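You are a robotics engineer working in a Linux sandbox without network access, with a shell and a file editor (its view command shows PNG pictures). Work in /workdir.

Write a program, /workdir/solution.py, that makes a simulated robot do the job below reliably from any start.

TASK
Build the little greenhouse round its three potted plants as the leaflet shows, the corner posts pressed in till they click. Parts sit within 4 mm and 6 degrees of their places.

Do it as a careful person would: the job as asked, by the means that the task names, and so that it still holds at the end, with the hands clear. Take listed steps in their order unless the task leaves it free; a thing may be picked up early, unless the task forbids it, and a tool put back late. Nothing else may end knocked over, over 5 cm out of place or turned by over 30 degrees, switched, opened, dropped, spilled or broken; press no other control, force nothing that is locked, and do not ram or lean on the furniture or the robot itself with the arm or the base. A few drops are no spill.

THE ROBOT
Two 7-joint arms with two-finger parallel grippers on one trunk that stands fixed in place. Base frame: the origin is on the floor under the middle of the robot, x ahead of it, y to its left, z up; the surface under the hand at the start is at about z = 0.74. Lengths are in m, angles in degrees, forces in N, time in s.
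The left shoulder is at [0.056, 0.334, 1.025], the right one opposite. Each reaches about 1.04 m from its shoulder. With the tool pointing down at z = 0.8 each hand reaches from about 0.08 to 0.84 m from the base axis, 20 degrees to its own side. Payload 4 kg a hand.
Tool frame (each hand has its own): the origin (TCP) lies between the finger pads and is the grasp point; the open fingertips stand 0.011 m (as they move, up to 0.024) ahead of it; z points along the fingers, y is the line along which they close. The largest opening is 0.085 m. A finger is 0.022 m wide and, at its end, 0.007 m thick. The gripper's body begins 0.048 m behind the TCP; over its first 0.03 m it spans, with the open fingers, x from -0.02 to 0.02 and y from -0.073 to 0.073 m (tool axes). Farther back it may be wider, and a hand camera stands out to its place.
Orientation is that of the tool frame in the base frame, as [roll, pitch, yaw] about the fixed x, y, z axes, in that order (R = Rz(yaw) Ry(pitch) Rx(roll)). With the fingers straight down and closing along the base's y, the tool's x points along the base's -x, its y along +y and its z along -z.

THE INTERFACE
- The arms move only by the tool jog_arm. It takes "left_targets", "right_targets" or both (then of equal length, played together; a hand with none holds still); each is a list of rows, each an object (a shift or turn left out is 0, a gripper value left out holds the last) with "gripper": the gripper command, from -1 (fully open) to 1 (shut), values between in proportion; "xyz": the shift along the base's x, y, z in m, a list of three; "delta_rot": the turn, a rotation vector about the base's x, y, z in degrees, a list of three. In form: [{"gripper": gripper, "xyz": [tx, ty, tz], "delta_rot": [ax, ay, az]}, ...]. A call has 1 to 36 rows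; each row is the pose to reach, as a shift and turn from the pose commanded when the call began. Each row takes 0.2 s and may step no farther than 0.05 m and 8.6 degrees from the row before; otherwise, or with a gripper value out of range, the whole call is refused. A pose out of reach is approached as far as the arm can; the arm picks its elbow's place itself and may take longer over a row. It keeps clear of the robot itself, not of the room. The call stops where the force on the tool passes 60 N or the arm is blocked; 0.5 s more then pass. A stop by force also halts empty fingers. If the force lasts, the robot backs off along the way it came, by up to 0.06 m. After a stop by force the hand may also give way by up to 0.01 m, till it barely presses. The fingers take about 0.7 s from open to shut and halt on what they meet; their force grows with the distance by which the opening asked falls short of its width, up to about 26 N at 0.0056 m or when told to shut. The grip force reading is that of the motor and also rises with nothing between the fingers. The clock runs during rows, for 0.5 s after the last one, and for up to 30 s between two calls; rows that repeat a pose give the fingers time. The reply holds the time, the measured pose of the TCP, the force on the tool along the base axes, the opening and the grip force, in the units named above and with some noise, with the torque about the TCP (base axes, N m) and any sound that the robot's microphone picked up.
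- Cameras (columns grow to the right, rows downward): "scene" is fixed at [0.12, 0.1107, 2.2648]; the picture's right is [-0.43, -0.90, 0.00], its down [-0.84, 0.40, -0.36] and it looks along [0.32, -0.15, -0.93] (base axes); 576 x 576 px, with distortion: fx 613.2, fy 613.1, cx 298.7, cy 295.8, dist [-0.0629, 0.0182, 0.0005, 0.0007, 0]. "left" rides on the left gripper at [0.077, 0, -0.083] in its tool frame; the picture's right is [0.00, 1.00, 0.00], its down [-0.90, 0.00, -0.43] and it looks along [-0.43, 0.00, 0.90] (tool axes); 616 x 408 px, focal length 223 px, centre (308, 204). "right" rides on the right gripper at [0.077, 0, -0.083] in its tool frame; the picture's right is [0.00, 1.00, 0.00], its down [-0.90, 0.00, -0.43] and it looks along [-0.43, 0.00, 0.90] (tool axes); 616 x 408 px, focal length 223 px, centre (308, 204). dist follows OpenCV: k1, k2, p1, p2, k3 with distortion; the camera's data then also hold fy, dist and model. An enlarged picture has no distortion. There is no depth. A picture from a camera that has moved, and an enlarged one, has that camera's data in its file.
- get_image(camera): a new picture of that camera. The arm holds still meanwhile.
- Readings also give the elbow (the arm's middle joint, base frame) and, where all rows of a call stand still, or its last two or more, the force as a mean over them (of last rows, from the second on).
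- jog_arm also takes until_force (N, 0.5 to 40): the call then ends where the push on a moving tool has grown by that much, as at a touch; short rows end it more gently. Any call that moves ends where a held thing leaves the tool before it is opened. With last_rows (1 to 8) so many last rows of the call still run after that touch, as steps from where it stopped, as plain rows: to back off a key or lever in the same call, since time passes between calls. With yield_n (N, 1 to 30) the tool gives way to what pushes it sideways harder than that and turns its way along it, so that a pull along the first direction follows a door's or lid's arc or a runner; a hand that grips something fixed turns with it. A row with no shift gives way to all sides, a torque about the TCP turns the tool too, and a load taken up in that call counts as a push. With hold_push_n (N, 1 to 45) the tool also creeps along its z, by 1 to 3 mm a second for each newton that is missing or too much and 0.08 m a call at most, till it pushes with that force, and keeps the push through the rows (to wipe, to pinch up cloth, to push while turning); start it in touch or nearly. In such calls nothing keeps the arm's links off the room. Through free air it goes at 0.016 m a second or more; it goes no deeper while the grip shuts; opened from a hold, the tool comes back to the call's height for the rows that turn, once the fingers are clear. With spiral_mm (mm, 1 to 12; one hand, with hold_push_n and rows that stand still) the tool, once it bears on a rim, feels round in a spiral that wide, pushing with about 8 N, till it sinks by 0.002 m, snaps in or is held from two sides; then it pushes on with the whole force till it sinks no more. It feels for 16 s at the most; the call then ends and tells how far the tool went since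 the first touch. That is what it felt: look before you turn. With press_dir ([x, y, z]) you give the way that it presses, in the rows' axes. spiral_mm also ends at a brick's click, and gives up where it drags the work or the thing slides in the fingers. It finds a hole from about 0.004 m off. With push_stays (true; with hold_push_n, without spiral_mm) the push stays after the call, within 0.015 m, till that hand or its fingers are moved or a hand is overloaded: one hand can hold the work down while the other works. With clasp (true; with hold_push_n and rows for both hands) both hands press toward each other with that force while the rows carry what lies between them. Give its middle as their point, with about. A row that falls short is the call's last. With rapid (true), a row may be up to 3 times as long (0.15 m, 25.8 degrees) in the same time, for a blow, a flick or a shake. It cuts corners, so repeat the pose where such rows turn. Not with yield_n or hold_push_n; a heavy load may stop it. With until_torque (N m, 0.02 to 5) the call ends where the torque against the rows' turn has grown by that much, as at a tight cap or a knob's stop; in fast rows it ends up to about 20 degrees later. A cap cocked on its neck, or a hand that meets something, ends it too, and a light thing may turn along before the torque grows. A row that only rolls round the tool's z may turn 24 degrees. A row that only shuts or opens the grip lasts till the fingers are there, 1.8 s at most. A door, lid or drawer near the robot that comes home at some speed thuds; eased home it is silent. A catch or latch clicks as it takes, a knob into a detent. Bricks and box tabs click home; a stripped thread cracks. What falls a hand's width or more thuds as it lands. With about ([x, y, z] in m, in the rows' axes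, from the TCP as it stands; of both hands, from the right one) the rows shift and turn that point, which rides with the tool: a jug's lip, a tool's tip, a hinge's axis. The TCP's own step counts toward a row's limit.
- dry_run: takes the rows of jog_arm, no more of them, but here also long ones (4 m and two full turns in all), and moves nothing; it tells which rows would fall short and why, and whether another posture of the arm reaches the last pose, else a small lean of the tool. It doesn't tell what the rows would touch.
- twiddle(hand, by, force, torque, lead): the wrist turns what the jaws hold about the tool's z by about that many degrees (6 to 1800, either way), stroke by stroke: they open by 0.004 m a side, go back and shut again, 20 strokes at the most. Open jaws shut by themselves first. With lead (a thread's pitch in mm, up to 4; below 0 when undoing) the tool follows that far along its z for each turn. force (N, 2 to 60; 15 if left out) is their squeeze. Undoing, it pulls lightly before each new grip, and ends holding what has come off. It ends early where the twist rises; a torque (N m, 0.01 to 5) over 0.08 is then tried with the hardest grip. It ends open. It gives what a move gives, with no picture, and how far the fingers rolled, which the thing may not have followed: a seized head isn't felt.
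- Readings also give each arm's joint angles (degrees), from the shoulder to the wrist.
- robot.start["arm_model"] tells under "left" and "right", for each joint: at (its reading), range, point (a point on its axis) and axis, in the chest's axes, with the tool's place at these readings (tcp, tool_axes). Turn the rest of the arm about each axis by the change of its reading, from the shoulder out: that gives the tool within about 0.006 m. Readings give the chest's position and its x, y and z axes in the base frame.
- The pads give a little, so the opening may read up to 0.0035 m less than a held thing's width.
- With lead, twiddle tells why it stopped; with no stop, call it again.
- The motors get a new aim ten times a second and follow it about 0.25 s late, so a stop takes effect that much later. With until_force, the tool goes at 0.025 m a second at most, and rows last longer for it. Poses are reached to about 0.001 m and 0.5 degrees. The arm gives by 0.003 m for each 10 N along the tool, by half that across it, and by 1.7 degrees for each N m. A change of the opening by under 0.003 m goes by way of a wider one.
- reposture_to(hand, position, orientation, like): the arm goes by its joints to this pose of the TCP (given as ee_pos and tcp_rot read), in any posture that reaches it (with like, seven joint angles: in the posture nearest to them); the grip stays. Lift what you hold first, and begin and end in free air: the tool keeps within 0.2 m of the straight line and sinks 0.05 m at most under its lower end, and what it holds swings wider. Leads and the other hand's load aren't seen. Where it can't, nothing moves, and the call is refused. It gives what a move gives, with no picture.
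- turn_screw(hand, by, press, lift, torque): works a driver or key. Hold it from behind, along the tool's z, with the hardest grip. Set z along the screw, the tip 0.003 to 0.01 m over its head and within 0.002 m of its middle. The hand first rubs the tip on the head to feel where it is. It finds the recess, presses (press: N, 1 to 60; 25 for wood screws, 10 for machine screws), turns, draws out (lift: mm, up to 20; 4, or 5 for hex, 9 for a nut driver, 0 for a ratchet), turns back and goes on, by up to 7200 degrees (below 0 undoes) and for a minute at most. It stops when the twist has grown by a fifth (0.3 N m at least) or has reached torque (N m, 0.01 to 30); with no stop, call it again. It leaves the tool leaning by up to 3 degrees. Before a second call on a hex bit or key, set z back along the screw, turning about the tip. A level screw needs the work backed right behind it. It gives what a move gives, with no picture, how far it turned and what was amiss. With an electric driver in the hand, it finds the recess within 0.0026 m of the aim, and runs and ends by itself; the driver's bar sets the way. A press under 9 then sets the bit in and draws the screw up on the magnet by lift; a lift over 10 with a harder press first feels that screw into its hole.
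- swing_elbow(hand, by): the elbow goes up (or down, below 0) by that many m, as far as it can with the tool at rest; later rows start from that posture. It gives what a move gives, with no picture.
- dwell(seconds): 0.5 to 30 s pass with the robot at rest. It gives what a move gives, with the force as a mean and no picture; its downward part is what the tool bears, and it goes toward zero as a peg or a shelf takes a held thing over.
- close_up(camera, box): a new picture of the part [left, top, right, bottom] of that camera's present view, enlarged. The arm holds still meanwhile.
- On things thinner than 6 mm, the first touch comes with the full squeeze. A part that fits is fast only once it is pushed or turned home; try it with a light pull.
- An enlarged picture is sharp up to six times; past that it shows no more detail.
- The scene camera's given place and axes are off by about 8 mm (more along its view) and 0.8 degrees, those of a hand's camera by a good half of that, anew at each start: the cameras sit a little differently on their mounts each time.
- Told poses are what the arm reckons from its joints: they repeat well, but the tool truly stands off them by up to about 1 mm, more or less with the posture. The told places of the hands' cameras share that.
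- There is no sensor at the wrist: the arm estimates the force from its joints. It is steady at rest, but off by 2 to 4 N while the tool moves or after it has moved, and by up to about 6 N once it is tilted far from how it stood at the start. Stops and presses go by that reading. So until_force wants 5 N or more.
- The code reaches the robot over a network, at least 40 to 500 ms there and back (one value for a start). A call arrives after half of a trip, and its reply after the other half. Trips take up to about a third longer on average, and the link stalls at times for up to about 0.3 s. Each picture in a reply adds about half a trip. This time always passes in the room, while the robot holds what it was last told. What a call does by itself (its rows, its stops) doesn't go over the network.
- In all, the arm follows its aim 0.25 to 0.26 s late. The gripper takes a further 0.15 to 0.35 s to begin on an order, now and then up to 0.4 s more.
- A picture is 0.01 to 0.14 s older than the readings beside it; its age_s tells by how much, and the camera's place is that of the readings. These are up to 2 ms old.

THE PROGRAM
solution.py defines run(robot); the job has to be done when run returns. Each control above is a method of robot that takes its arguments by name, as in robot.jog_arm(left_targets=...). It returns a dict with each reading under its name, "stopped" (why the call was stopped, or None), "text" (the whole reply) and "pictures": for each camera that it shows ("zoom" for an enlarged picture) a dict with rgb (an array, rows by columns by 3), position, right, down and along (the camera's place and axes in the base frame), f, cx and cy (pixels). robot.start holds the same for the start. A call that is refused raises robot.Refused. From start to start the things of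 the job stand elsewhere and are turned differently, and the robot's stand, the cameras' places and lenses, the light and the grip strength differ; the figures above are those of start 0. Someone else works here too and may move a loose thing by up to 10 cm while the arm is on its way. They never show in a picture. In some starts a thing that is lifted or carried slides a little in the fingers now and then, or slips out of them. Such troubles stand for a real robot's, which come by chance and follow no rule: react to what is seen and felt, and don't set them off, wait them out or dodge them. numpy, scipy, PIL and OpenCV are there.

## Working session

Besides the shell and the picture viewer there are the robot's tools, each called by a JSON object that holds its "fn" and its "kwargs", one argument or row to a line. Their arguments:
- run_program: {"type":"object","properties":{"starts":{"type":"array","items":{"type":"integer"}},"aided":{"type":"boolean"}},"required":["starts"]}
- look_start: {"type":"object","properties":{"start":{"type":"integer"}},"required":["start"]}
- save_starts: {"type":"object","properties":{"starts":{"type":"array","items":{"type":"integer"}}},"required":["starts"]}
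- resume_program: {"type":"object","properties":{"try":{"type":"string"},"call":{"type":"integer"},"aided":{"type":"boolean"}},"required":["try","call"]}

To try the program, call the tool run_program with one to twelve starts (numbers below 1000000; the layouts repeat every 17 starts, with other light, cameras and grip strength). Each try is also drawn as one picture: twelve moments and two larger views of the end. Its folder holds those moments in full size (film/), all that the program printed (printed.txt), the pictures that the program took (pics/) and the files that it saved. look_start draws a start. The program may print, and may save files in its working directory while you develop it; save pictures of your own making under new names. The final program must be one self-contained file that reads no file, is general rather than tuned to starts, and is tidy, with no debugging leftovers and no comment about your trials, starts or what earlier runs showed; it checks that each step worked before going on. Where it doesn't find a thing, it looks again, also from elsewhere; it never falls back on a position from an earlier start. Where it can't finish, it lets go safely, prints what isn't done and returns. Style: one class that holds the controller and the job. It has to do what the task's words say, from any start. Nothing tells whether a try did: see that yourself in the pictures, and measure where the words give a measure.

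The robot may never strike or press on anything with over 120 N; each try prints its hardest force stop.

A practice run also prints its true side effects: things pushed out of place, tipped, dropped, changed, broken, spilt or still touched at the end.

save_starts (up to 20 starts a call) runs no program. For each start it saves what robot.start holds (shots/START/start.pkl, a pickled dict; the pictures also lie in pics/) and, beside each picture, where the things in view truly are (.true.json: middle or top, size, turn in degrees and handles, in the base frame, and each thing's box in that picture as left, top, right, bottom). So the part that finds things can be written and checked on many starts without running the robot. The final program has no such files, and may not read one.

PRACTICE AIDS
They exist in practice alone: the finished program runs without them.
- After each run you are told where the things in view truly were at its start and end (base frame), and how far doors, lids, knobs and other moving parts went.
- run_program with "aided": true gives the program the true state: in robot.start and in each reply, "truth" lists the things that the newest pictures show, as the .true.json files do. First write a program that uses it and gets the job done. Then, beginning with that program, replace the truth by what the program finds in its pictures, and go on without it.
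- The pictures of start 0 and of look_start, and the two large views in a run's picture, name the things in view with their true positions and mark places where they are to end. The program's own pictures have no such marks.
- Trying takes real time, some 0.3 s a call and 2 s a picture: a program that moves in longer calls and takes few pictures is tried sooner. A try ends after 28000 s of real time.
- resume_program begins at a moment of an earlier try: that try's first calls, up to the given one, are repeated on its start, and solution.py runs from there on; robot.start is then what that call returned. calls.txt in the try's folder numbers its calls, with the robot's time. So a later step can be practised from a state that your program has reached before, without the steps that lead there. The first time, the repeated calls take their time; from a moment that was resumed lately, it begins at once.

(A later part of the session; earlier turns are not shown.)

```bash
cd /workdir && cat src/e_job.py | sed -n 400,750p
```

```text
            views += self.look_round(self.fall.spot, self.fall.spot[None], 0.17, 0.38, 0)
        last_seen, self.parts = self.parts, [part for part in self.parts if part.placed]
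        for view in views:
            self.develop(view)
        for (rank, least), kind in product(enumerate((0.62, 0.45, 0.3)), KINDS):
            missing = sum(seat.kind == kind for seat in self.seats) - sum(part.kind == kind for part in self.parts)
            hints = [part.pose for part in last_seen if part.kind == kind and not part.placed]
            if kind == fallen:    # it may have dropped into its seat, askew
                hints += [self.fall.site @ turn("x", i) @ turn("y", j) for i, j in product((0, -12, 12), repeat=2)]
            if missing > 0:
                self.seek(kind, views, missing, least + 0.1 * (kind == fallen), hints, kind == fallen and rank > 0)
            for view, part in product(views, self.parts):
                if part.kind == kind != "base":
                    cover(view, self.shapes[kind], part.pose)
        self.name_plants([self.develop(view) for view in views])

    def name_plants(self, views):
        """Tells the loose pots apart by the colour of their plants."""
        pots = [part for part in self.parts if part.kind == "pot" and not part.placed]
        names = [seat.plant for seat in self.seats if seat.plant and not seat.part]
        crown = np.array(lathe([(3, 56), (6, 55), (9, 53), (11, 52)], count=12)) * MM
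        for pot in pots:
            pixels = [project(view, carry(pot.pose, crown)) for view in views]
            colours = np.vstack([sample(view.image, at[None])[0][in_picture(view, at) & (sample(view.clear, at[None])[0] > 0)]
                                 for view, at in zip(views, pixels)])
            pot.shade = colours.sum(axis=0) / max(colours.sum(), 1)
        order = min(permutations(names, len(pots)),
                    key=lambda order: sum(np.sum((pot.shade - PLANTS[name]) ** 2) for pot, name in zip(pots, order)))
        for pot, name in zip(pots, order):
            pot.plant = name

    # ------------------------------------------------------------ planning

    def seat_pose(self, seat):
        return next(part.pose for part in self.parts if part.kind == seat.on) @ seat.place

    def crowding(self, tool, gap, part, place):
        """How near the open gripper comes to anything with the part at this place: 0 when well clear."""
        model, lacks = gripper_model(gap), []
        points = carry(tool, model.skin)
        fingers = model.skin[:, 2] > -0.02
        floor = carry(place, self.shapes[part.kind].corners)[:, 2].min()
        lacks += [floor + 2 * MM - points[fingers, 2].min(), self.wall + 0.015 - points[:, 1].min(),
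                  0.4 * (self.table + 0.025 - points[~fingers, 2].min()),    # the boards and their pegs
                  0.2 * ((points @ (1, 0, -0.3)).max() + 0.3 * self.table - self.base.pose[0, 3] - 0.17)]    # the leaflet
        for other in self.parts:
            shape, there, margin = self.shapes[other.kind], *((place, 1.5 * MM) if other is part else (other.pose, 6 * MM))
            outline = np.vstack([shape.points, shape.corners])
            for back in (0, 0.04):
                between = inverse(there) @ tool @ shift(z=-back)
                lacks.append(margin - min(clearance(shape.body, shape.corners, carry(between, model.skin)),
                                          clearance(model.body, model.skin, carry(inverse(between), outline))))
        return (max(0, *lacks) / (1.2 * MM)) ** 2

    def easiest(self, hand, grasp, gap, part, place, limit):
        """Of the turns that leave a part the same, the one in which it is handled best there; with its cost."""
        arm, best, options = self.hands[hand].arm, (limit, None), []
        for twin in twins(part.kind):
            tool = place @ twin @ grasp
            cost = max(strain(arm, there) for there in (tool, tool @ HOVER, shift(z=0.13) @ tool))
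            lean, yaw = tilt(tool @ DOWN), swing_and_yaw(tool)[1]
            options.append((cost + (lean / 45) ** 2 + (lean / 55) ** 6 + (yaw / 150) ** 2, twin))
        for cost, twin in sorted(options, key=lambda option: option[0]):
            if cost < best[0]:
                cost += self.crowding(place @ twin @ grasp, gap * MM, part, place @ twin)
                best = min(best, (cost, twin), key=lambda option: option[0])
        return best

    def transfer(self, part, start, end, limit):
        """The easiest way, under a limit of cost, to bring a part from one pose to another; else None."""
        best, (take_gap, leave_gap) = None, KINDS[part.kind].grip[2:]
        for (cost, grasp), hand in product(sorted(grasps(part.kind), key=lambda option: option[0]), self.hands):
            failures = sum(tried.hand == hand and close(tried.grasp, grasp, 0.05, 10) for tried in self.attempts)
            cost += 5 * max(0, failures - 1)
            take, from_twin = self.easiest(hand, grasp, take_gap, part, start, limit - cost)
            if from_twin is not None:
                leave, twin = self.easiest(hand, grasp, leave_gap, part, end, limit - cost - take)
                if twin is not None:
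                    limit = cost + take + leave
                    best = Record(cost=limit, part=part, hand=hand, grasp=grasp, start=start @ from_twin, end=end @ twin)
        return best

    def stages(self, part):
        """Poses on the free table before the base in which a part can be laid down as it lies now."""
        shape = self.shapes[part.kind]
        for side, yaw in product((0, 0.05, -0.05, 0.1, -0.1), range(0, 360, 45)):
            turned = turn("z", yaw) @ pose(rotation=part.pose[:3, :3])
            corners = carry(turned, shape.corners)
            middle = (corners.min(axis=0) + corners.max(axis=0)) / 2
            place = self.base.pose[:3, 3] + (-0.15, side, 0) - middle
            place[2] = self.table - corners[:, 2].min()
            points = carry(pose(place) @ turned, np.vstack([shape.points, shape.corners]))
            inside = (np.abs(carry(inverse(self.base.pose), points)[:, :2] - (0, -0.15)) < (0.155, 0.07)).all()
            if inside and all(distance(body, carry(inverse(there), points)).min() > 0.015 for body, there in self.bodies(part)):
                yield pose(place) @ turned

    def loose(self, seat):
        return [part for part in self.parts if part.kind == seat.kind and part.plant == seat.plant and not part.placed]

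    def route(self, parts, site):
        """The next transfer that brings one of these parts toward a site: straight there, or to where it is handier."""
        best, limit = None, 2 * HOPELESS
        for part in parts:
            direct = self.transfer(part, part.pose, site, min(limit, HOPELESS))
            if direct:
                best, limit, direct.final = direct, direct.cost, True
        for part in parts:
            for stage in self.stages(part) if limit > DETOUR_COST and part.kind not in WALL_PANES else []:
                first = self.transfer(part, part.pose, stage, min(limit - DETOUR_COST, HOPELESS))
                second = first and self.transfer(part, stage, site, min(limit - DETOUR_COST - first.cost, HOPELESS - 5))
                if second:
                    best, limit, first.final = first, DETOUR_COST + first.cost + second.cost, False
        return best

    def plan(self, seat):
        """The next transfer toward filling a seat. A part that has fallen onto the base goes first."""
        loose, site = self.loose(seat), self.seat_pose(seat)
        if not loose:
            raise Setback("it was not found")
        on_base = [part for part in loose for there in [inverse(self.base.pose) @ part.pose]
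                   if (np.abs(carry(there, self.shapes[part.kind].corners)[:, :2]) < (0.125, 0.08)).all(axis=1).any()]
        best = self.route(on_base, site) or self.route(loose, site)
        if not best:
            raise Setback("no hand can take it to its place")
        return best

    # ------------------------------------------------------------ taking and placing

    def measure(self, part, views, sigma, yaws=(0,)):
        """Brings a part's pose up to date from close pictures."""
        fits = [self.fit(part, part.pose @ turn("z", yaw), views, sigma) for yaw in yaws]
        fit = max(fits, key=lambda fit: fit.quality)
        if fit.quality < 0.35:
            raise Setback("it is not where it was expected")
        part.pose = fit.pose

    def examine(self, part):
        """Settles from close by which way round a part lies, and forgets it if it is not there."""
        corners = self.shapes[part.kind].corners
        middle = pose((corners.min(axis=0) + corners.max(axis=0)) / 2)
        spot = pose((part.pose @ middle)[:3, 3])
        away = 0.12 + 1.3 * (self.skyline(spot, spot) - self.table)
        views = self.look_round(spot[:3, 3], carry(part.pose, corners), 0.03, away, 0.45)
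        guesses = [part.pose @ middle @ turn(*other) @ inverse(middle) for other in [("x", 0), *KINDS[part.kind].alike]]
        sigma = spread(4, 4, 4, 3, 3, 15 if part.kind == "post" else 3)
        fit = max((self.fit(part, guess, views, sigma) for guess in guesses), key=lambda fit: fit.agreement)
        part.pose, part.examined = fit.pose, True
        if fit.quality < 0.5:
            self.parts = [other for other in self.parts if other is not part]

    def beside(self, hand, tool):
        """A pose a little to one side of this one, the easier for the arm."""
        return min((tool @ shift(y=way * ASIDE) for way in (1, -1)), key=lambda side: strain(self.hands[hand].arm, side))

    def take(self, hand, part, grasp):
        """Finds a loose part from close by, grips it and lifts it."""
        state, (_, width, gap, _) = self.hands[hand], KINDS[part.kind].grip
        self.travel(hand, self.beside(hand, part.pose @ grasp @ HOVER), gap * MM, then=part.pose @ grasp)
        first = self.look_at(hand, part, 0.025)
        self.measure(part, [first], own_axes(part.pose, spread(4, 4, 3, 1.5, 1.5, 8 if part.kind == "post" else 3)),
                     (0, -30, 30) if part.kind == "post" else (0,))
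        self.move(hand, part.pose @ grasp @ HOVER, part.pose @ grasp @ shift(z=-0.065))
        if self.feel(hand, part.pose @ grasp, 0.005):
            if not close(state.goal, part.pose @ grasp, 4 * MM, 3):
                raise Setback("the fingers met something on their way to it")
            grasp = inverse(part.pose) @ shift(z=MM) @ state.goal
        second, sigma = self.look_at(hand, part), spread(1.5, 1.5, 1.5, 1, 1, 2)
        seen_first = part.pose
        self.measure(part, [second], sigma)
        if close(seen_first, part.pose, 2.5 * MM, 5):
            with suppress(Setback):
                self.measure(part, [first, second], sigma)
        self.move(hand, part.pose @ grasp, stride=0.005)
        self.jog(hand, [state.goal], gap=0)
        state.load, state.origin, self.sounds = part, part.pose, ""
        state.hold = centred(inverse(self.tool(hand)) @ part.pose, part.kind)
        if not (self.holding(hand) and -4.5 < self.gap(hand) / MM - width < 2.5):
            raise Setback("the fingers did not close on it")
        if self.move(hand, shift(z=0.03) @ state.goal, stride=0.006):
            raise Setback("it could not be lifted")

    def measure_hold(self, views):
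        """Finds how the part lies in the fingers, in which it may have slid or turned."""
        state, part = self.hands[views[0].hand], self.hands[views[0].hand].load
        if not self.holding(views[0].hand):
            raise Setback("it slipped out of the fingers")
        pivot = shift(z=KINDS[part.kind].grip[0] * MM)
        shape, guess = merge([(self.shapes[part.kind], inverse(pivot))]), part.pose @ pivot
        play, swing = KINDS[part.kind].play
        sigma = np.hypot(own_axes(state.hold, spread(play, 0.4, play, 0.4, swing, 0.4)),
                         own_axes(guess, spread(0, 0, 2.5, *((1.5, 1.5, 3) if part.kind == "roof pane" else (0, 0, 0)))))
        fits = [fit_pose(shape, shift(z=-slide * MM) @ guess, views, sigma, [views[0].gripper, *self.bodies(part)])
                for slide in (0, 5, 10, 15, 20, 25, -6)]
        fit = max(fits, key=lambda fit: fit.agreement * (1.2 if fit is fits[0] else 1))
        if fit.quality < 0.35:
            raise Setback("it has shifted in the fingers")
        part.pose = fit.pose @ inverse(pivot)
        state.hold = inverse(views[0].tool) @ part.pose

    def aim(self, hand, seat, place):
        """Looks at the part in the hand and at its seat. Gives the tool's pose that brings them together."""
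        state, part = self.hands[hand], self.hands[hand].load
        support, corners = next(other for other in self.parts if other.kind == seat.on), self.shapes[part.kind].corners
        both = np.vstack([carry(state.goal @ state.hold, corners), carry(place, corners)])
        views = [self.look(name, both, 0.03) for name in (hand, OTHER[hand])[:1 + (part.kind in EDGE_ON)]]
        part.pose = views[0].tool @ state.hold
        fixed = [support] + [other for other in self.parts if other.placed and other.kind == "post" and seat.on == "base"]
        site = merge([(self.shapes[other.kind], inverse(support.pose) @ other.pose) for other in fixed])
        seen = []
        for view, sigma in zip(views, (spread(1, 1, 0.7, 0.15, 0.15, 0.3), spread(2, 2, 2, 0.15, 0.15, 0.3))):
            fit = fit_pose(site, support.pose, [view], sigma, [views[0].gripper, *self.bodies(*fixed)])
            seen.append(fit.pose if fit.quality > 0.3 else support.pose)
            view.camera = seen[0] @ inverse(seen[-1]) @ view.camera    # so that both cameras agree on the seat
        self.measure_hold(views)
        return seen[0] @ inverse(support.pose) @ place @ inverse(state.hold)

    def press(self, hand, home, kind):
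        """Lowers the part in the hand into its seat. Says whether it went home."""
        entry = KINDS[kind].entry
        for force in (8, 16, 26) if kind == "post" else (8, 13):
            self.move(hand, shift(z=-(force + 4) * MM) @ home, stride=0.0025, until_force=force)
            short = (self.tool(hand) - home)[2, 3] / MM
            done = "snap" in self.sounds if kind == "post" else short < 3.5
            if done or (force > 8 and short > 0.65 * entry):
                break
        return done

    def relieve(self, hand):
        """Takes the downward push off the tool."""
        goal = self.hands[hand].goal
        if (self.tool(hand) - goal)[2, 3] > 0.5 * MM:
            self.move(hand, shift(z=(self.tool(hand) - goal)[2, 3]) @ goal)

    def put(self, hand, seat, place):
        """Carries the part in the hand to its seat and sets it in."""
        state, above = self.hands[hand], shift(z=(KINDS[seat.kind].entry + 8) * MM)
        home = place @ inverse(state.hold)
        self.travel(hand, shift(z=SLIDE) @ above @ home, then=home)
        if seat.kind in EDGE_ON:
            self.watch(OTHER[hand])
        for _ in range(3):
            for _ in range(3):
                home, before = self.aim(hand, seat, place), state.goal
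                self.move(hand, above @ home)
                if close(before, state.goal, 1.5 * MM, 1):
                    break
            if self.press(hand, home, seat.kind):
                return self.relieve(hand)
            place = shift(*(self.tool(hand) - home)[:2, 3]) @ place    # a chamfer pushes it toward its seat
            self.move(hand, above @ home, stride=0.01)
        raise Setback("it did not go into its seat")

    def set_down(self, hand, place):
        """Lowers the part in the hand at a place till it rests, and lets go."""
        part, there = self.hands[hand].load, place @ inverse(self.hands[hand].hold)
        self.travel(hand, shift(z=0.02 + SLIDE) @ there, then=there)
        self.feel(hand, shift(z=-0.015) @ there, 0.0025)
        self.relieve(hand)
        self.release(hand)
        part.pose = place

    def release(self, hand):
        """Opens the fingers and takes them up and away."""
        state, part = self.hands[hand], self.hands[hand].load
        self.jog(hand, [state.goal] * 2, gap=KINDS[part.kind].grip[3] * MM)
        part.pose, state.load = self.tool(hand) @ state.hold, None
        self.move(hand, shift(z=0.06) @ state.goal, stride=0.012)

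    def inspect(self, hand, part, place):
        """Checks that a part which has been let go sits in its place."""
        self.move(hand, self.beside(hand, self.hands[hand].goal @ shift(z=-0.03)))
        part.pose = place
        self.measure(part, [self.look_at(hand, part)], spread(2, 2, 2, 2, 2, 2))
        middle = self.shapes[part.kind].corners.mean(axis=0)
        if not close(place @ pose(middle), part.pose @ pose(middle), 4 * MM, 5):
            raise Setback("it does not sit right")

    # ------------------------------------------------------------ the job

    def advance(self, seat):
        """Makes the next transfer toward filling a seat."""
        for part in self.loose(seat):
            doubtful = part.kind == "cap" or (self.fall and tilt(part.pose) > 20)    # from afar their sides look alike
            if doubtful and not part.examined:
                self.examine(part)
        plan = self.plan(seat)
        self.attempts.append(plan)
        hand, part = plan.hand, plan.part
        part.pose = plan.start
        self.take(hand, part, plan.grasp)
        if not plan.final:
            return self.set_down(hand, plan.end)
        self.put(hand, seat, plan.end)
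        self.release(hand)
        if part.kind != "post":    # a post has clicked
            self.inspect(hand, part, plan.end)
        self.settle(seat, part, plan.end)

    def settle(self, seat, part, place):
        part.pose, part.placed, seat.part, self.attempts = place, True, part, []

    def holding(self, hand):
        part = self.hands[hand].load
        return part is not None and self.gap(hand) > 0.4 * KINDS[part.kind].grip[1] * MM

    def recover(self, seat):
        """After a setback: puts back what a hand still holds and brings both hands up, empty."""
        for hand, state in self.hands.items():
            if self.holding(hand):
                with suppress(Setback):
                    self.set_down(hand, state.origin)
            if state.load:
                part, spot = state.load, np.r_[state.goal[:2, 3], self.table]
                self.release(hand)
                site = self.seat_pose(seat)
                if part.kind == "post" and "snap" in self.sounds and np.linalg.norm((part.pose - site)[:2, 3]) < 0.03:
                    self.settle(seat, part, site)    # it fell into its socket and clicked
                else:
                    self.fall = Record(kind=part.kind, spot=spot, site=site)
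            if state.goal[2, 3] < self.table + 0.2:
                self.move(hand, state.goal @ shift(z=-0.07), stride=0.012)

    def build(self):
        """Fills the seats in the leaflet's order, looking over the table anew after each setback."""
        surveyed = False
        for seat in self.seats:
            setbacks = 0
            while not seat.part and setbacks < PATIENCE:
                try:
                    if not surveyed:
                        self.survey()
                        surveyed = True
                    self.advance(seat)
                except (Setback, self.robot.Refused) as setback:
                    print(f"{seat.name}: {setback}")
                    setbacks, surveyed = setbacks + 1, False
                    self.recover(seat)
            if not seat.part:
                break
        for hand, state in self.hands.items():
            with suppress(Setback):
                self.travel(hand, state.parked)
        undone = [seat.name for seat in self.seats if not seat.part]
        print("Not done: " + ", ".join(undone) if undone else "The greenhouse is built.")


def run(robot):
    Greenhouse(robot).build()
```

```bash
cd /workdir && cat src/b_shapes.py src/d_arms.py
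```

```text
def make_shapes():
    """The models. x runs along a part and z up; the origin is in the middle of the face that it sits on."""
    here, ends, sides = pose(), ((1, 1), (-1, 1)), ((1, 1), (1, -1))
    slab = [block((-120, 120), (-75, 75), (-22, 0))]
    sockets = [square(6.3, 0, x, y) for x in (-100, 100) for y in (-55, 55)]
    rings = [circle(radius, 10, x)[::way] for x in (-60, 0, 60) for radius, way in ((20.1, 1), (23.9, -1))]
    rib = block((2.1, 9), (2.1, 9), (0, 85)) + block((3.4, 8), (3.4, 8), (95,))
    gable = [(x, y, z) for x in (103, 109) for y, z in ((-60, 0), (60, 0), (-60, 15.5), (60, 15.5), (0, 43))]
    ledge = [(x, y, z) for x in (91, 103) for y, z in ((-60, 0), (60, 0), (-60, 10.2), (60, 10.2), (0, 37))]
    shapes = {
        "base": merge([(make_shape("slate", slab, sockets), here),
                       (make_shape("any", [block((-1, 1), (-1, 1), (-9, -8))], rings,
                                   [lathe([(20, 0), (20, 3)], x, count=8) for x in (-60, 0, 60)]), here)]),
        "pot": make_shape("clay", [lathe([(17.5, 0.4), (21.3, 32.7)], count=36), lathe([(23, 32.7), (23, 42.5)], count=36)],
                          [circle(20.3, 42.5, count=36)], [lathe([(17, 46), (19, 54), (8, 67)], count=12)]),
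        "post": make_shape("white", mirrored(rib) + [block((-4, 4), (-4, 4), (0, 95)),
                                                     square(6, 0) + square(6, -11.5) + square(4, -14),
                                                     lathe([(3.1, 95), (3.1, 98), (1.5, 102.3)], count=12)]),
        "frame": make_shape("white", mirrored(gable, ends) + mirrored(ledge, ends)
                            + mirrored(block((-109, 109), (46, 64), (0, 8)), sides)
                            + mirrored(block((-109, 109), (60, 64), (8, 18)), sides)
                            + [block((-103, 103), (-7, 7), (27.5, 44))],
                            [circle(3.5, 44, x, count=12) for x in (-60, 60)]),
        "roof pane": merge([(make_shape("green", pane_border(101.5, -27, 27, (0, 3))), here),
                            (make_shape("any", [lathe([(7, 3), (7, 16.7), (5.8, 17.9)], count=16)]), here)]),
        "cap": make_shape("green", [block((-100, 100), (-11.9, 11.9), (0, 2.8)), block((-84.5, 84.5), (-4, 4), (2.8, 16.6))]
                          + [lathe([(3, 0), (3, -8.5), (1.3, -12)], x, count=12) for x in (-60, 60)])}
    for kind, half in (("long pane", 94.5), ("short pane", 49.5)):
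        bars = [np.array(bar)[:, [0, 2, 1]] for bar in pane_border(half, 0, 93, (-1.5, 1.5))]
        shapes[kind] = make_shape("green", bars, lowest=25)
    return shapes


# How each kind is found and handled (mm and degrees). In the order in which they are sought.
#   rests: how it may lie: its turn, the height of what it lies on, and the yaws to try
#   alike: turns about its middle after which it looks much the same from afar
#   turns: how many turns about its z leave it the same
#   grip:  the height at which it is gripped, its width there, the opening to take it and to leave it
#   tips:  how low the fingertips may go on it, the best first
#   yaws:  where the hand's camera may stand, seen from its x
#   play:  by how much it may have shifted and swung between the fingers, apart from sliding down
#   entry: the height over its seat from which it may touch
LEVEL = pose()
KINDS = {
    "base": Record(rests=[(LEVEL, 0, range(-180, 0, 5))], turns=2),
    "frame": Record(rests=[(LEVEL, 7, range(0, 180, 4))], alike=[],
                    turns=2, grip=(36, 14, 34, 30), tips=(14, 26), yaws=(0,), play=(1.5, 2), entry=8),
    "post": Record(rests=[*((LEVEL, 11, [yaw]) for yaw in (0, 30, 60)), (turn("y", 90), 4, range(0, 360, 10))],
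                   alike=[("z", 45), ("x", 180), ("y", 180)],
                   turns=4, grip=(72, 18, 36, 32), tips=(56, 65), yaws=(0,), play=(1.5, 2), entry=14),
    "pot": Record(rests=[(LEVEL, 4, [0]), (turn("y", 80.3), 4, range(0, 360, 20))], alike=[],
                  turns=12, grip=(37.7, 46, 66, 60), tips=(14, 24), yaws=(0,), play=(1.5, 2), entry=10),
    "roof pane": Record(rests=[(LEVEL, 4, range(0, 180, 3)), (LEVEL, 14, range(0, 180, 3))], alike=[("x", 180)],
                        turns=2, grip=(14, 14, 32, 28), tips=(5,), yaws=(90, 60, 120), play=(1.5, 2), entry=10),
    "cap": Record(rests=[(LEVEL, 5, range(0, 180, 3)), (turn("x", 49), 4, range(0, 360, 3))],
                  alike=[("x", roll) for roll in (-98, -49, 49, 98)],
                  turns=2, grip=(13, 8, 17, 17), tips=(5, 8), yaws=(0,), play=(3, 3.5), entry=12),
    "long pane": Record(rests=[(LEVEL, 9, range(0, 180, 3))], alike=[],
                        turns=2, grip=(83, 3, 20, 13), tips=(52, 60, 68), yaws=(0,), play=(0.7, 3.5), entry=103),
    "short pane": Record(rests=[(LEVEL, 9, range(0, 180, 5))], alike=[("y", 90)],
                         turns=2, grip=(83, 3, 20, 13), tips=(52, 60, 68), yaws=(0,), play=(0.7, 3.5), entry=103)}
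WALL_PANES = ("long pane", "short pane")
EDGE_ON = (*WALL_PANES, "cap")    # the hand that holds these sees too little of them
LEANS = (-80, -45, -30, -15, 0, 12, 22, 30, 37, 45, 55, 70, 90)
PLANTS = {"ruby houseleek": (0.51, 0.305, 0.185), "white ghost plant": (0.335, 0.34, 0.325),
          "golden sedum": (0.475, 0.41, 0.115)}    # their shares of red, green and blue; from left to right


def leaflet():
    """The seats in the order of the leaflet: what goes there, on which part, and where on it."""
    def seat(name, kind, on, x=0, y=0, z=0, turned=LEVEL, plant=None):
        return Record(name=name, kind=kind, on=on, place=shift(x * MM, y * MM, z * MM) @ turned, plant=plant, part=None)

    rows, ends = (("far", 1), ("near", -1)), (("right", 1), ("left", -1))
    return ([seat(f"potted {plant}", "pot", "base", x, plant=plant) for plant, x in zip(PLANTS, (-60, 0, 60))]
            + [seat(f"{row} {end} post", "post", "base", 100 * i, 55 * j) for row, j in rows for end, i in ends]
            + [seat(f"{end} wall pane", "short pane", "base", x=100 * i, turned=turn("z", 90)) for end, i in ends]
            + [seat(f"{row} wall pane", "long pane", "base", y=55 * j) for row, j in rows]
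            + [seat("roof frame", "frame", "base", z=95)]
            + [seat(f"{row} roof pane", "roof pane", "frame", 0, 32.9 * j, 22.3, turn("x", -24 * j)) for row, j in rows]
            + [seat("ridge cap", "cap", "frame", z=44)])


def twins(kind):
    """The turns that leave a part the same."""
    count = KINDS[kind].turns
    flips = [LEVEL, shift(z=93 * MM) @ turn("x", 180)] if kind in WALL_PANES else [LEVEL]
    return [flip @ turn("z", 360 * k / count) for flip in flips for k in range(count)]


def grasps(kind):
    """The ways to grip a kind: a cost, and the tool's pose in the part's frame."""
    spec = KINDS[kind]
    height, width = spec.grip[:2]
    for (rank, tips), yaw, lean in product(enumerate(spec.tips), spec.yaws, LEANS):
        slant = min(abs(lean), 55) * DEG
        beyond = (height - tips - 8 * np.sin(slant)) / np.cos(slant)
        yield (2 * rank + (yaw != spec.yaws[0]) + min(((lean - 15) / 20) ** 2, 5),
               upright_tool((0, 0, height * MM), yaw, lean) @ shift(z=beyond * MM - finger_reach(width * MM)))


def centred(hold, kind):
    """A part's pose in the tool frame once the fingers have drawn it to their middle."""
    return shift(y=-carry(hold, (0, 0, KINDS[kind].grip[0] * MM))[1]) @ hold


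def finger_reach(gap):
    """How far the fingertips stand ahead of the TCP at this opening."""
    return 0.0238 - 0.0128 * (max(gap - 0.01, 0) / 0.075) ** 2.2


def gripper_solids(gap):
    """Fingers, links, palm, wrist and camera in the tool frame (mm)."""
    half, tip = gap / 2 / MM, finger_reach(gap) / MM
    pad = block((-11.2, 11.2), (half, half + 7.5), (tip - 38, tip - 3)) + block((-8, 8), (half, half + 7.5), (tip,))
    back = block((-9, 9), (half + 7, half + 14), (tip - 48, tip - 8))
    link = block((-14, 14), (half + 5, half + 22), (tip - 42,)) + block((-19, 19), (5, 58 + half * 0.35), (-64, -80))
    sides = ((1, 1), (1, -1))
    return mirrored(pad, sides) + mirrored(back, sides) + mirrored(link, sides) + [
        block((-21, 21), (-40, 40), (-80, -50)), lathe([(40, -84), (46, -150), (46, -260)], count=8),
        block((52, 104), (-24, 24), (-125, -72))]


@lru_cache(maxsize=None)
def gripper_model(gap):
    """The gripper's solids, and points all over them."""
    solids, points = gripper_solids(gap), []
    for corners in solids:
        corners = np.array(corners) * MM
        pairs = ConvexHull(corners).simplices[:, [[0, 1], [1, 2], [0, 2]]].reshape(-1, 2)
        for a, b in corners[np.unique(np.sort(pairs, axis=1), axis=0)]:
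            points.append(np.linspace(a, b, 2 + int(np.linalg.norm(b - a) / 0.016)))
    return Record(body=bulk(solids), skin=np.unique(np.vstack(points).round(4), axis=0))

# ---------------------------------------------------------------- arms

DOWN = pose(rotation=np.diag([1.0, -1.0, -1.0]))    # fingers down, camera on the far side


def upright_tool(position, yaw=0.0, lean=0.0):
    """A tool pose; with lean above 0 the fingers point toward the camera's side."""
    return pose(position) @ turn("z", yaw) @ DOWN @ turn("y", lean)


def swing_and_yaw(tool):
    """Splits an orientation into a yaw about the vertical and the swing away from it."""
    axis = np.cross(-UP, tool[:3, 2])
    swing = unit(axis) * np.arctan2(np.linalg.norm(axis), -tool[2, 2])
    return swing, heading(pose(rotation=spin(-swing)) @ tool)


def path(start, end, stride, yaw=None):
    """Poses from start to end, a row apart. The hand never rolls through camera-toward-the-robot."""
    (swing, start_yaw), (end_swing, end_yaw) = swing_and_yaw(start), swing_and_yaw(end)
    if yaw is not None:
        start_yaw += 360 * round((yaw - start_yaw) / 360)
    if abs((end_yaw - start_yaw + 180) % 360 - 180) < 30 and yaw is None:
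        end_yaw = start_yaw + (end_yaw - start_yaw + 180) % 360 - 180
    angle = np.linalg.norm(end_swing - swing) / DEG + abs(end_yaw - start_yaw)
    count = 1 + int(np.linalg.norm(end[:3, 3] - start[:3, 3]) / stride + angle / 8.4)    # the last joint may need both
    return [pose(start[:3, 3] + (end - start)[:3, 3] * t, spin(swing + (end_swing - swing) * t))
            @ turn("z", start_yaw + (end_yaw - start_yaw) * t) @ DOWN for t in np.arange(1, count + 1) / count]


def make_arm(start, hand):
    model, chest = start["arm_model"][hand], pose(start["chest position"], np.array(start["chest axes"]).T)
    points = carry(chest, model["point"])
    tool = chest @ pose(model["tcp"], Rotation.from_matrix(np.array(model["tool_axes"]).T).as_matrix())
    return Record(at=np.radians(model["at"]), limits=np.radians(model["range"]), points=points, tool=tool,
                  axes=unit(np.array(model["axis"]) @ chest[:3, :3].T), way=np.sign(model["axis"][0][2]),
                  lengths=np.linalg.norm(np.diff([points[1], points[3], points[5], tool[:3, 3]], axis=0), axis=1))


def forward(arm, joints):
    """The tool's pose, the joints' places and the Jacobian at these joint angles."""
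    chain, points, axes = pose(), [], []
    for point, axis, angle in zip(arm.points, arm.axes, joints - arm.at):
        points.append(carry(chain, point))
        axes.append(chain[:3, :3] @ axis)
        rotation = spin(axis * angle)
        chain = chain @ pose(point - rotation @ point, rotation)
    tool, points, axes = chain @ arm.tool, np.array(points), np.array(axes)
    return tool, points, np.vstack([np.cross(axes, tool[:3, 3] - points).T, axes.T])


def follow(arm, joints, target):
    """The joints after a jog to a near pose (least joint motion), the joints' places, and the miss."""
    for _ in range(4):
        tool, points, jacobian = forward(arm, joints)
        error = np.r_[(target - tool)[:3, 3], rotvec(target[:3, :3] @ tool[:3, :3].T)]
        joints = joints + jacobian.T @ np.linalg.solve(jacobian @ jacobian.T + 1e-4 * np.eye(6), error)
        joints = np.clip(joints, *arm.limits.T)
    return joints, points, np.linalg.norm(error * (1, 1, 1, 0.1, 0.1, 0.1))


def swivel(points):
    """By how many degrees the elbow has swung round from straight up, given the joints' places."""
    line = unit(points[5] - points[1])
    return np.degrees(np.arccos(np.clip(unit(np.cross(line, points[3] - points[1])) @ unit(np.cross(line, UP)), -1, 1)))


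def links(elbow, wrist, tool):
    """Points along the forearm and the hand, and in the hand's camera."""
    return np.vstack([np.linspace(elbow, wrist, 4), np.linspace(wrist, tool[:3, 3], 5), carry(tool, (0.06, 0, -0.1))])


def apart(first, second):
    return np.linalg.norm(first[:, None] - second, axis=2).min()


def elbow_up(arm, tool):
    """Joint angles (degrees) that reach a pose with the elbow straight up, and the elbow's and wrist's places."""
    upper, lower, hand = arm.lengths
    wrist = tool[:3, 3] - hand * tool[:3, 2]
    line = wrist - arm.points[1]
    span = np.clip(np.linalg.norm(line), upper - lower + MM, upper + lower - 1e-6)
    azimuth = np.arctan2(line[1], line[0])
    rise = np.arctan2(line[2], np.hypot(*line[:2])) + np.arccos((upper ** 2 + span ** 2 - lower ** 2) / (2 * upper * span))
    bend = np.pi - np.arccos((upper ** 2 + lower ** 2 - span ** 2) / (2 * upper * lower))
    forearm = spin(UP * azimuth) @ (np.cos(rise - bend), 0, np.sin(rise - bend))
    elbow_axis, wrist_axis = spin(UP * azimuth)[:, 1], unit(np.cross(forearm, tool[:3, 2]))

    def angle(first, second, about):
        return np.arctan2(np.cross(first, second) @ about, first @ second)
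    return np.degrees([arm.way * azimuth, np.pi / 2 - rise, 0, bend, -arm.way * angle(elbow_axis, wrist_axis, forearm),
                       angle(forearm, tool[:3, 2], wrist_axis),
                       -arm.way * angle(wrist_axis, -tool[:3, 1], tool[:3, 2])]), wrist - lower * forearm, wrist


def strain(arm, tool, fold=130):
    """How awkward a pose is for the arm, whose elbow may fold so far: 0 when easy, over 10 when out of the question."""
    joints, elbow, wrist = elbow_up(arm, tool)
    stretch = np.linalg.norm(wrist - arm.points[1]) - arm.lengths[:2].sum()
    excess = np.array([(stretch + 0.035) / 0.008, (joints[3] - fold) / 2.3, (abs(joints[4]) - 90) / 20,
                       (24 - joints[5]) / 6, (joints[5] - 100) / 4, (abs(joints[6]) - 135) / 9,
                       (arm.wall + 0.13 - wrist[1]) / 0.012, (0.26 - apart(links(elbow, wrist, tool), arm.other)) / 0.015])
    return np.sum(np.maximum(excess, 0) ** 2)
```

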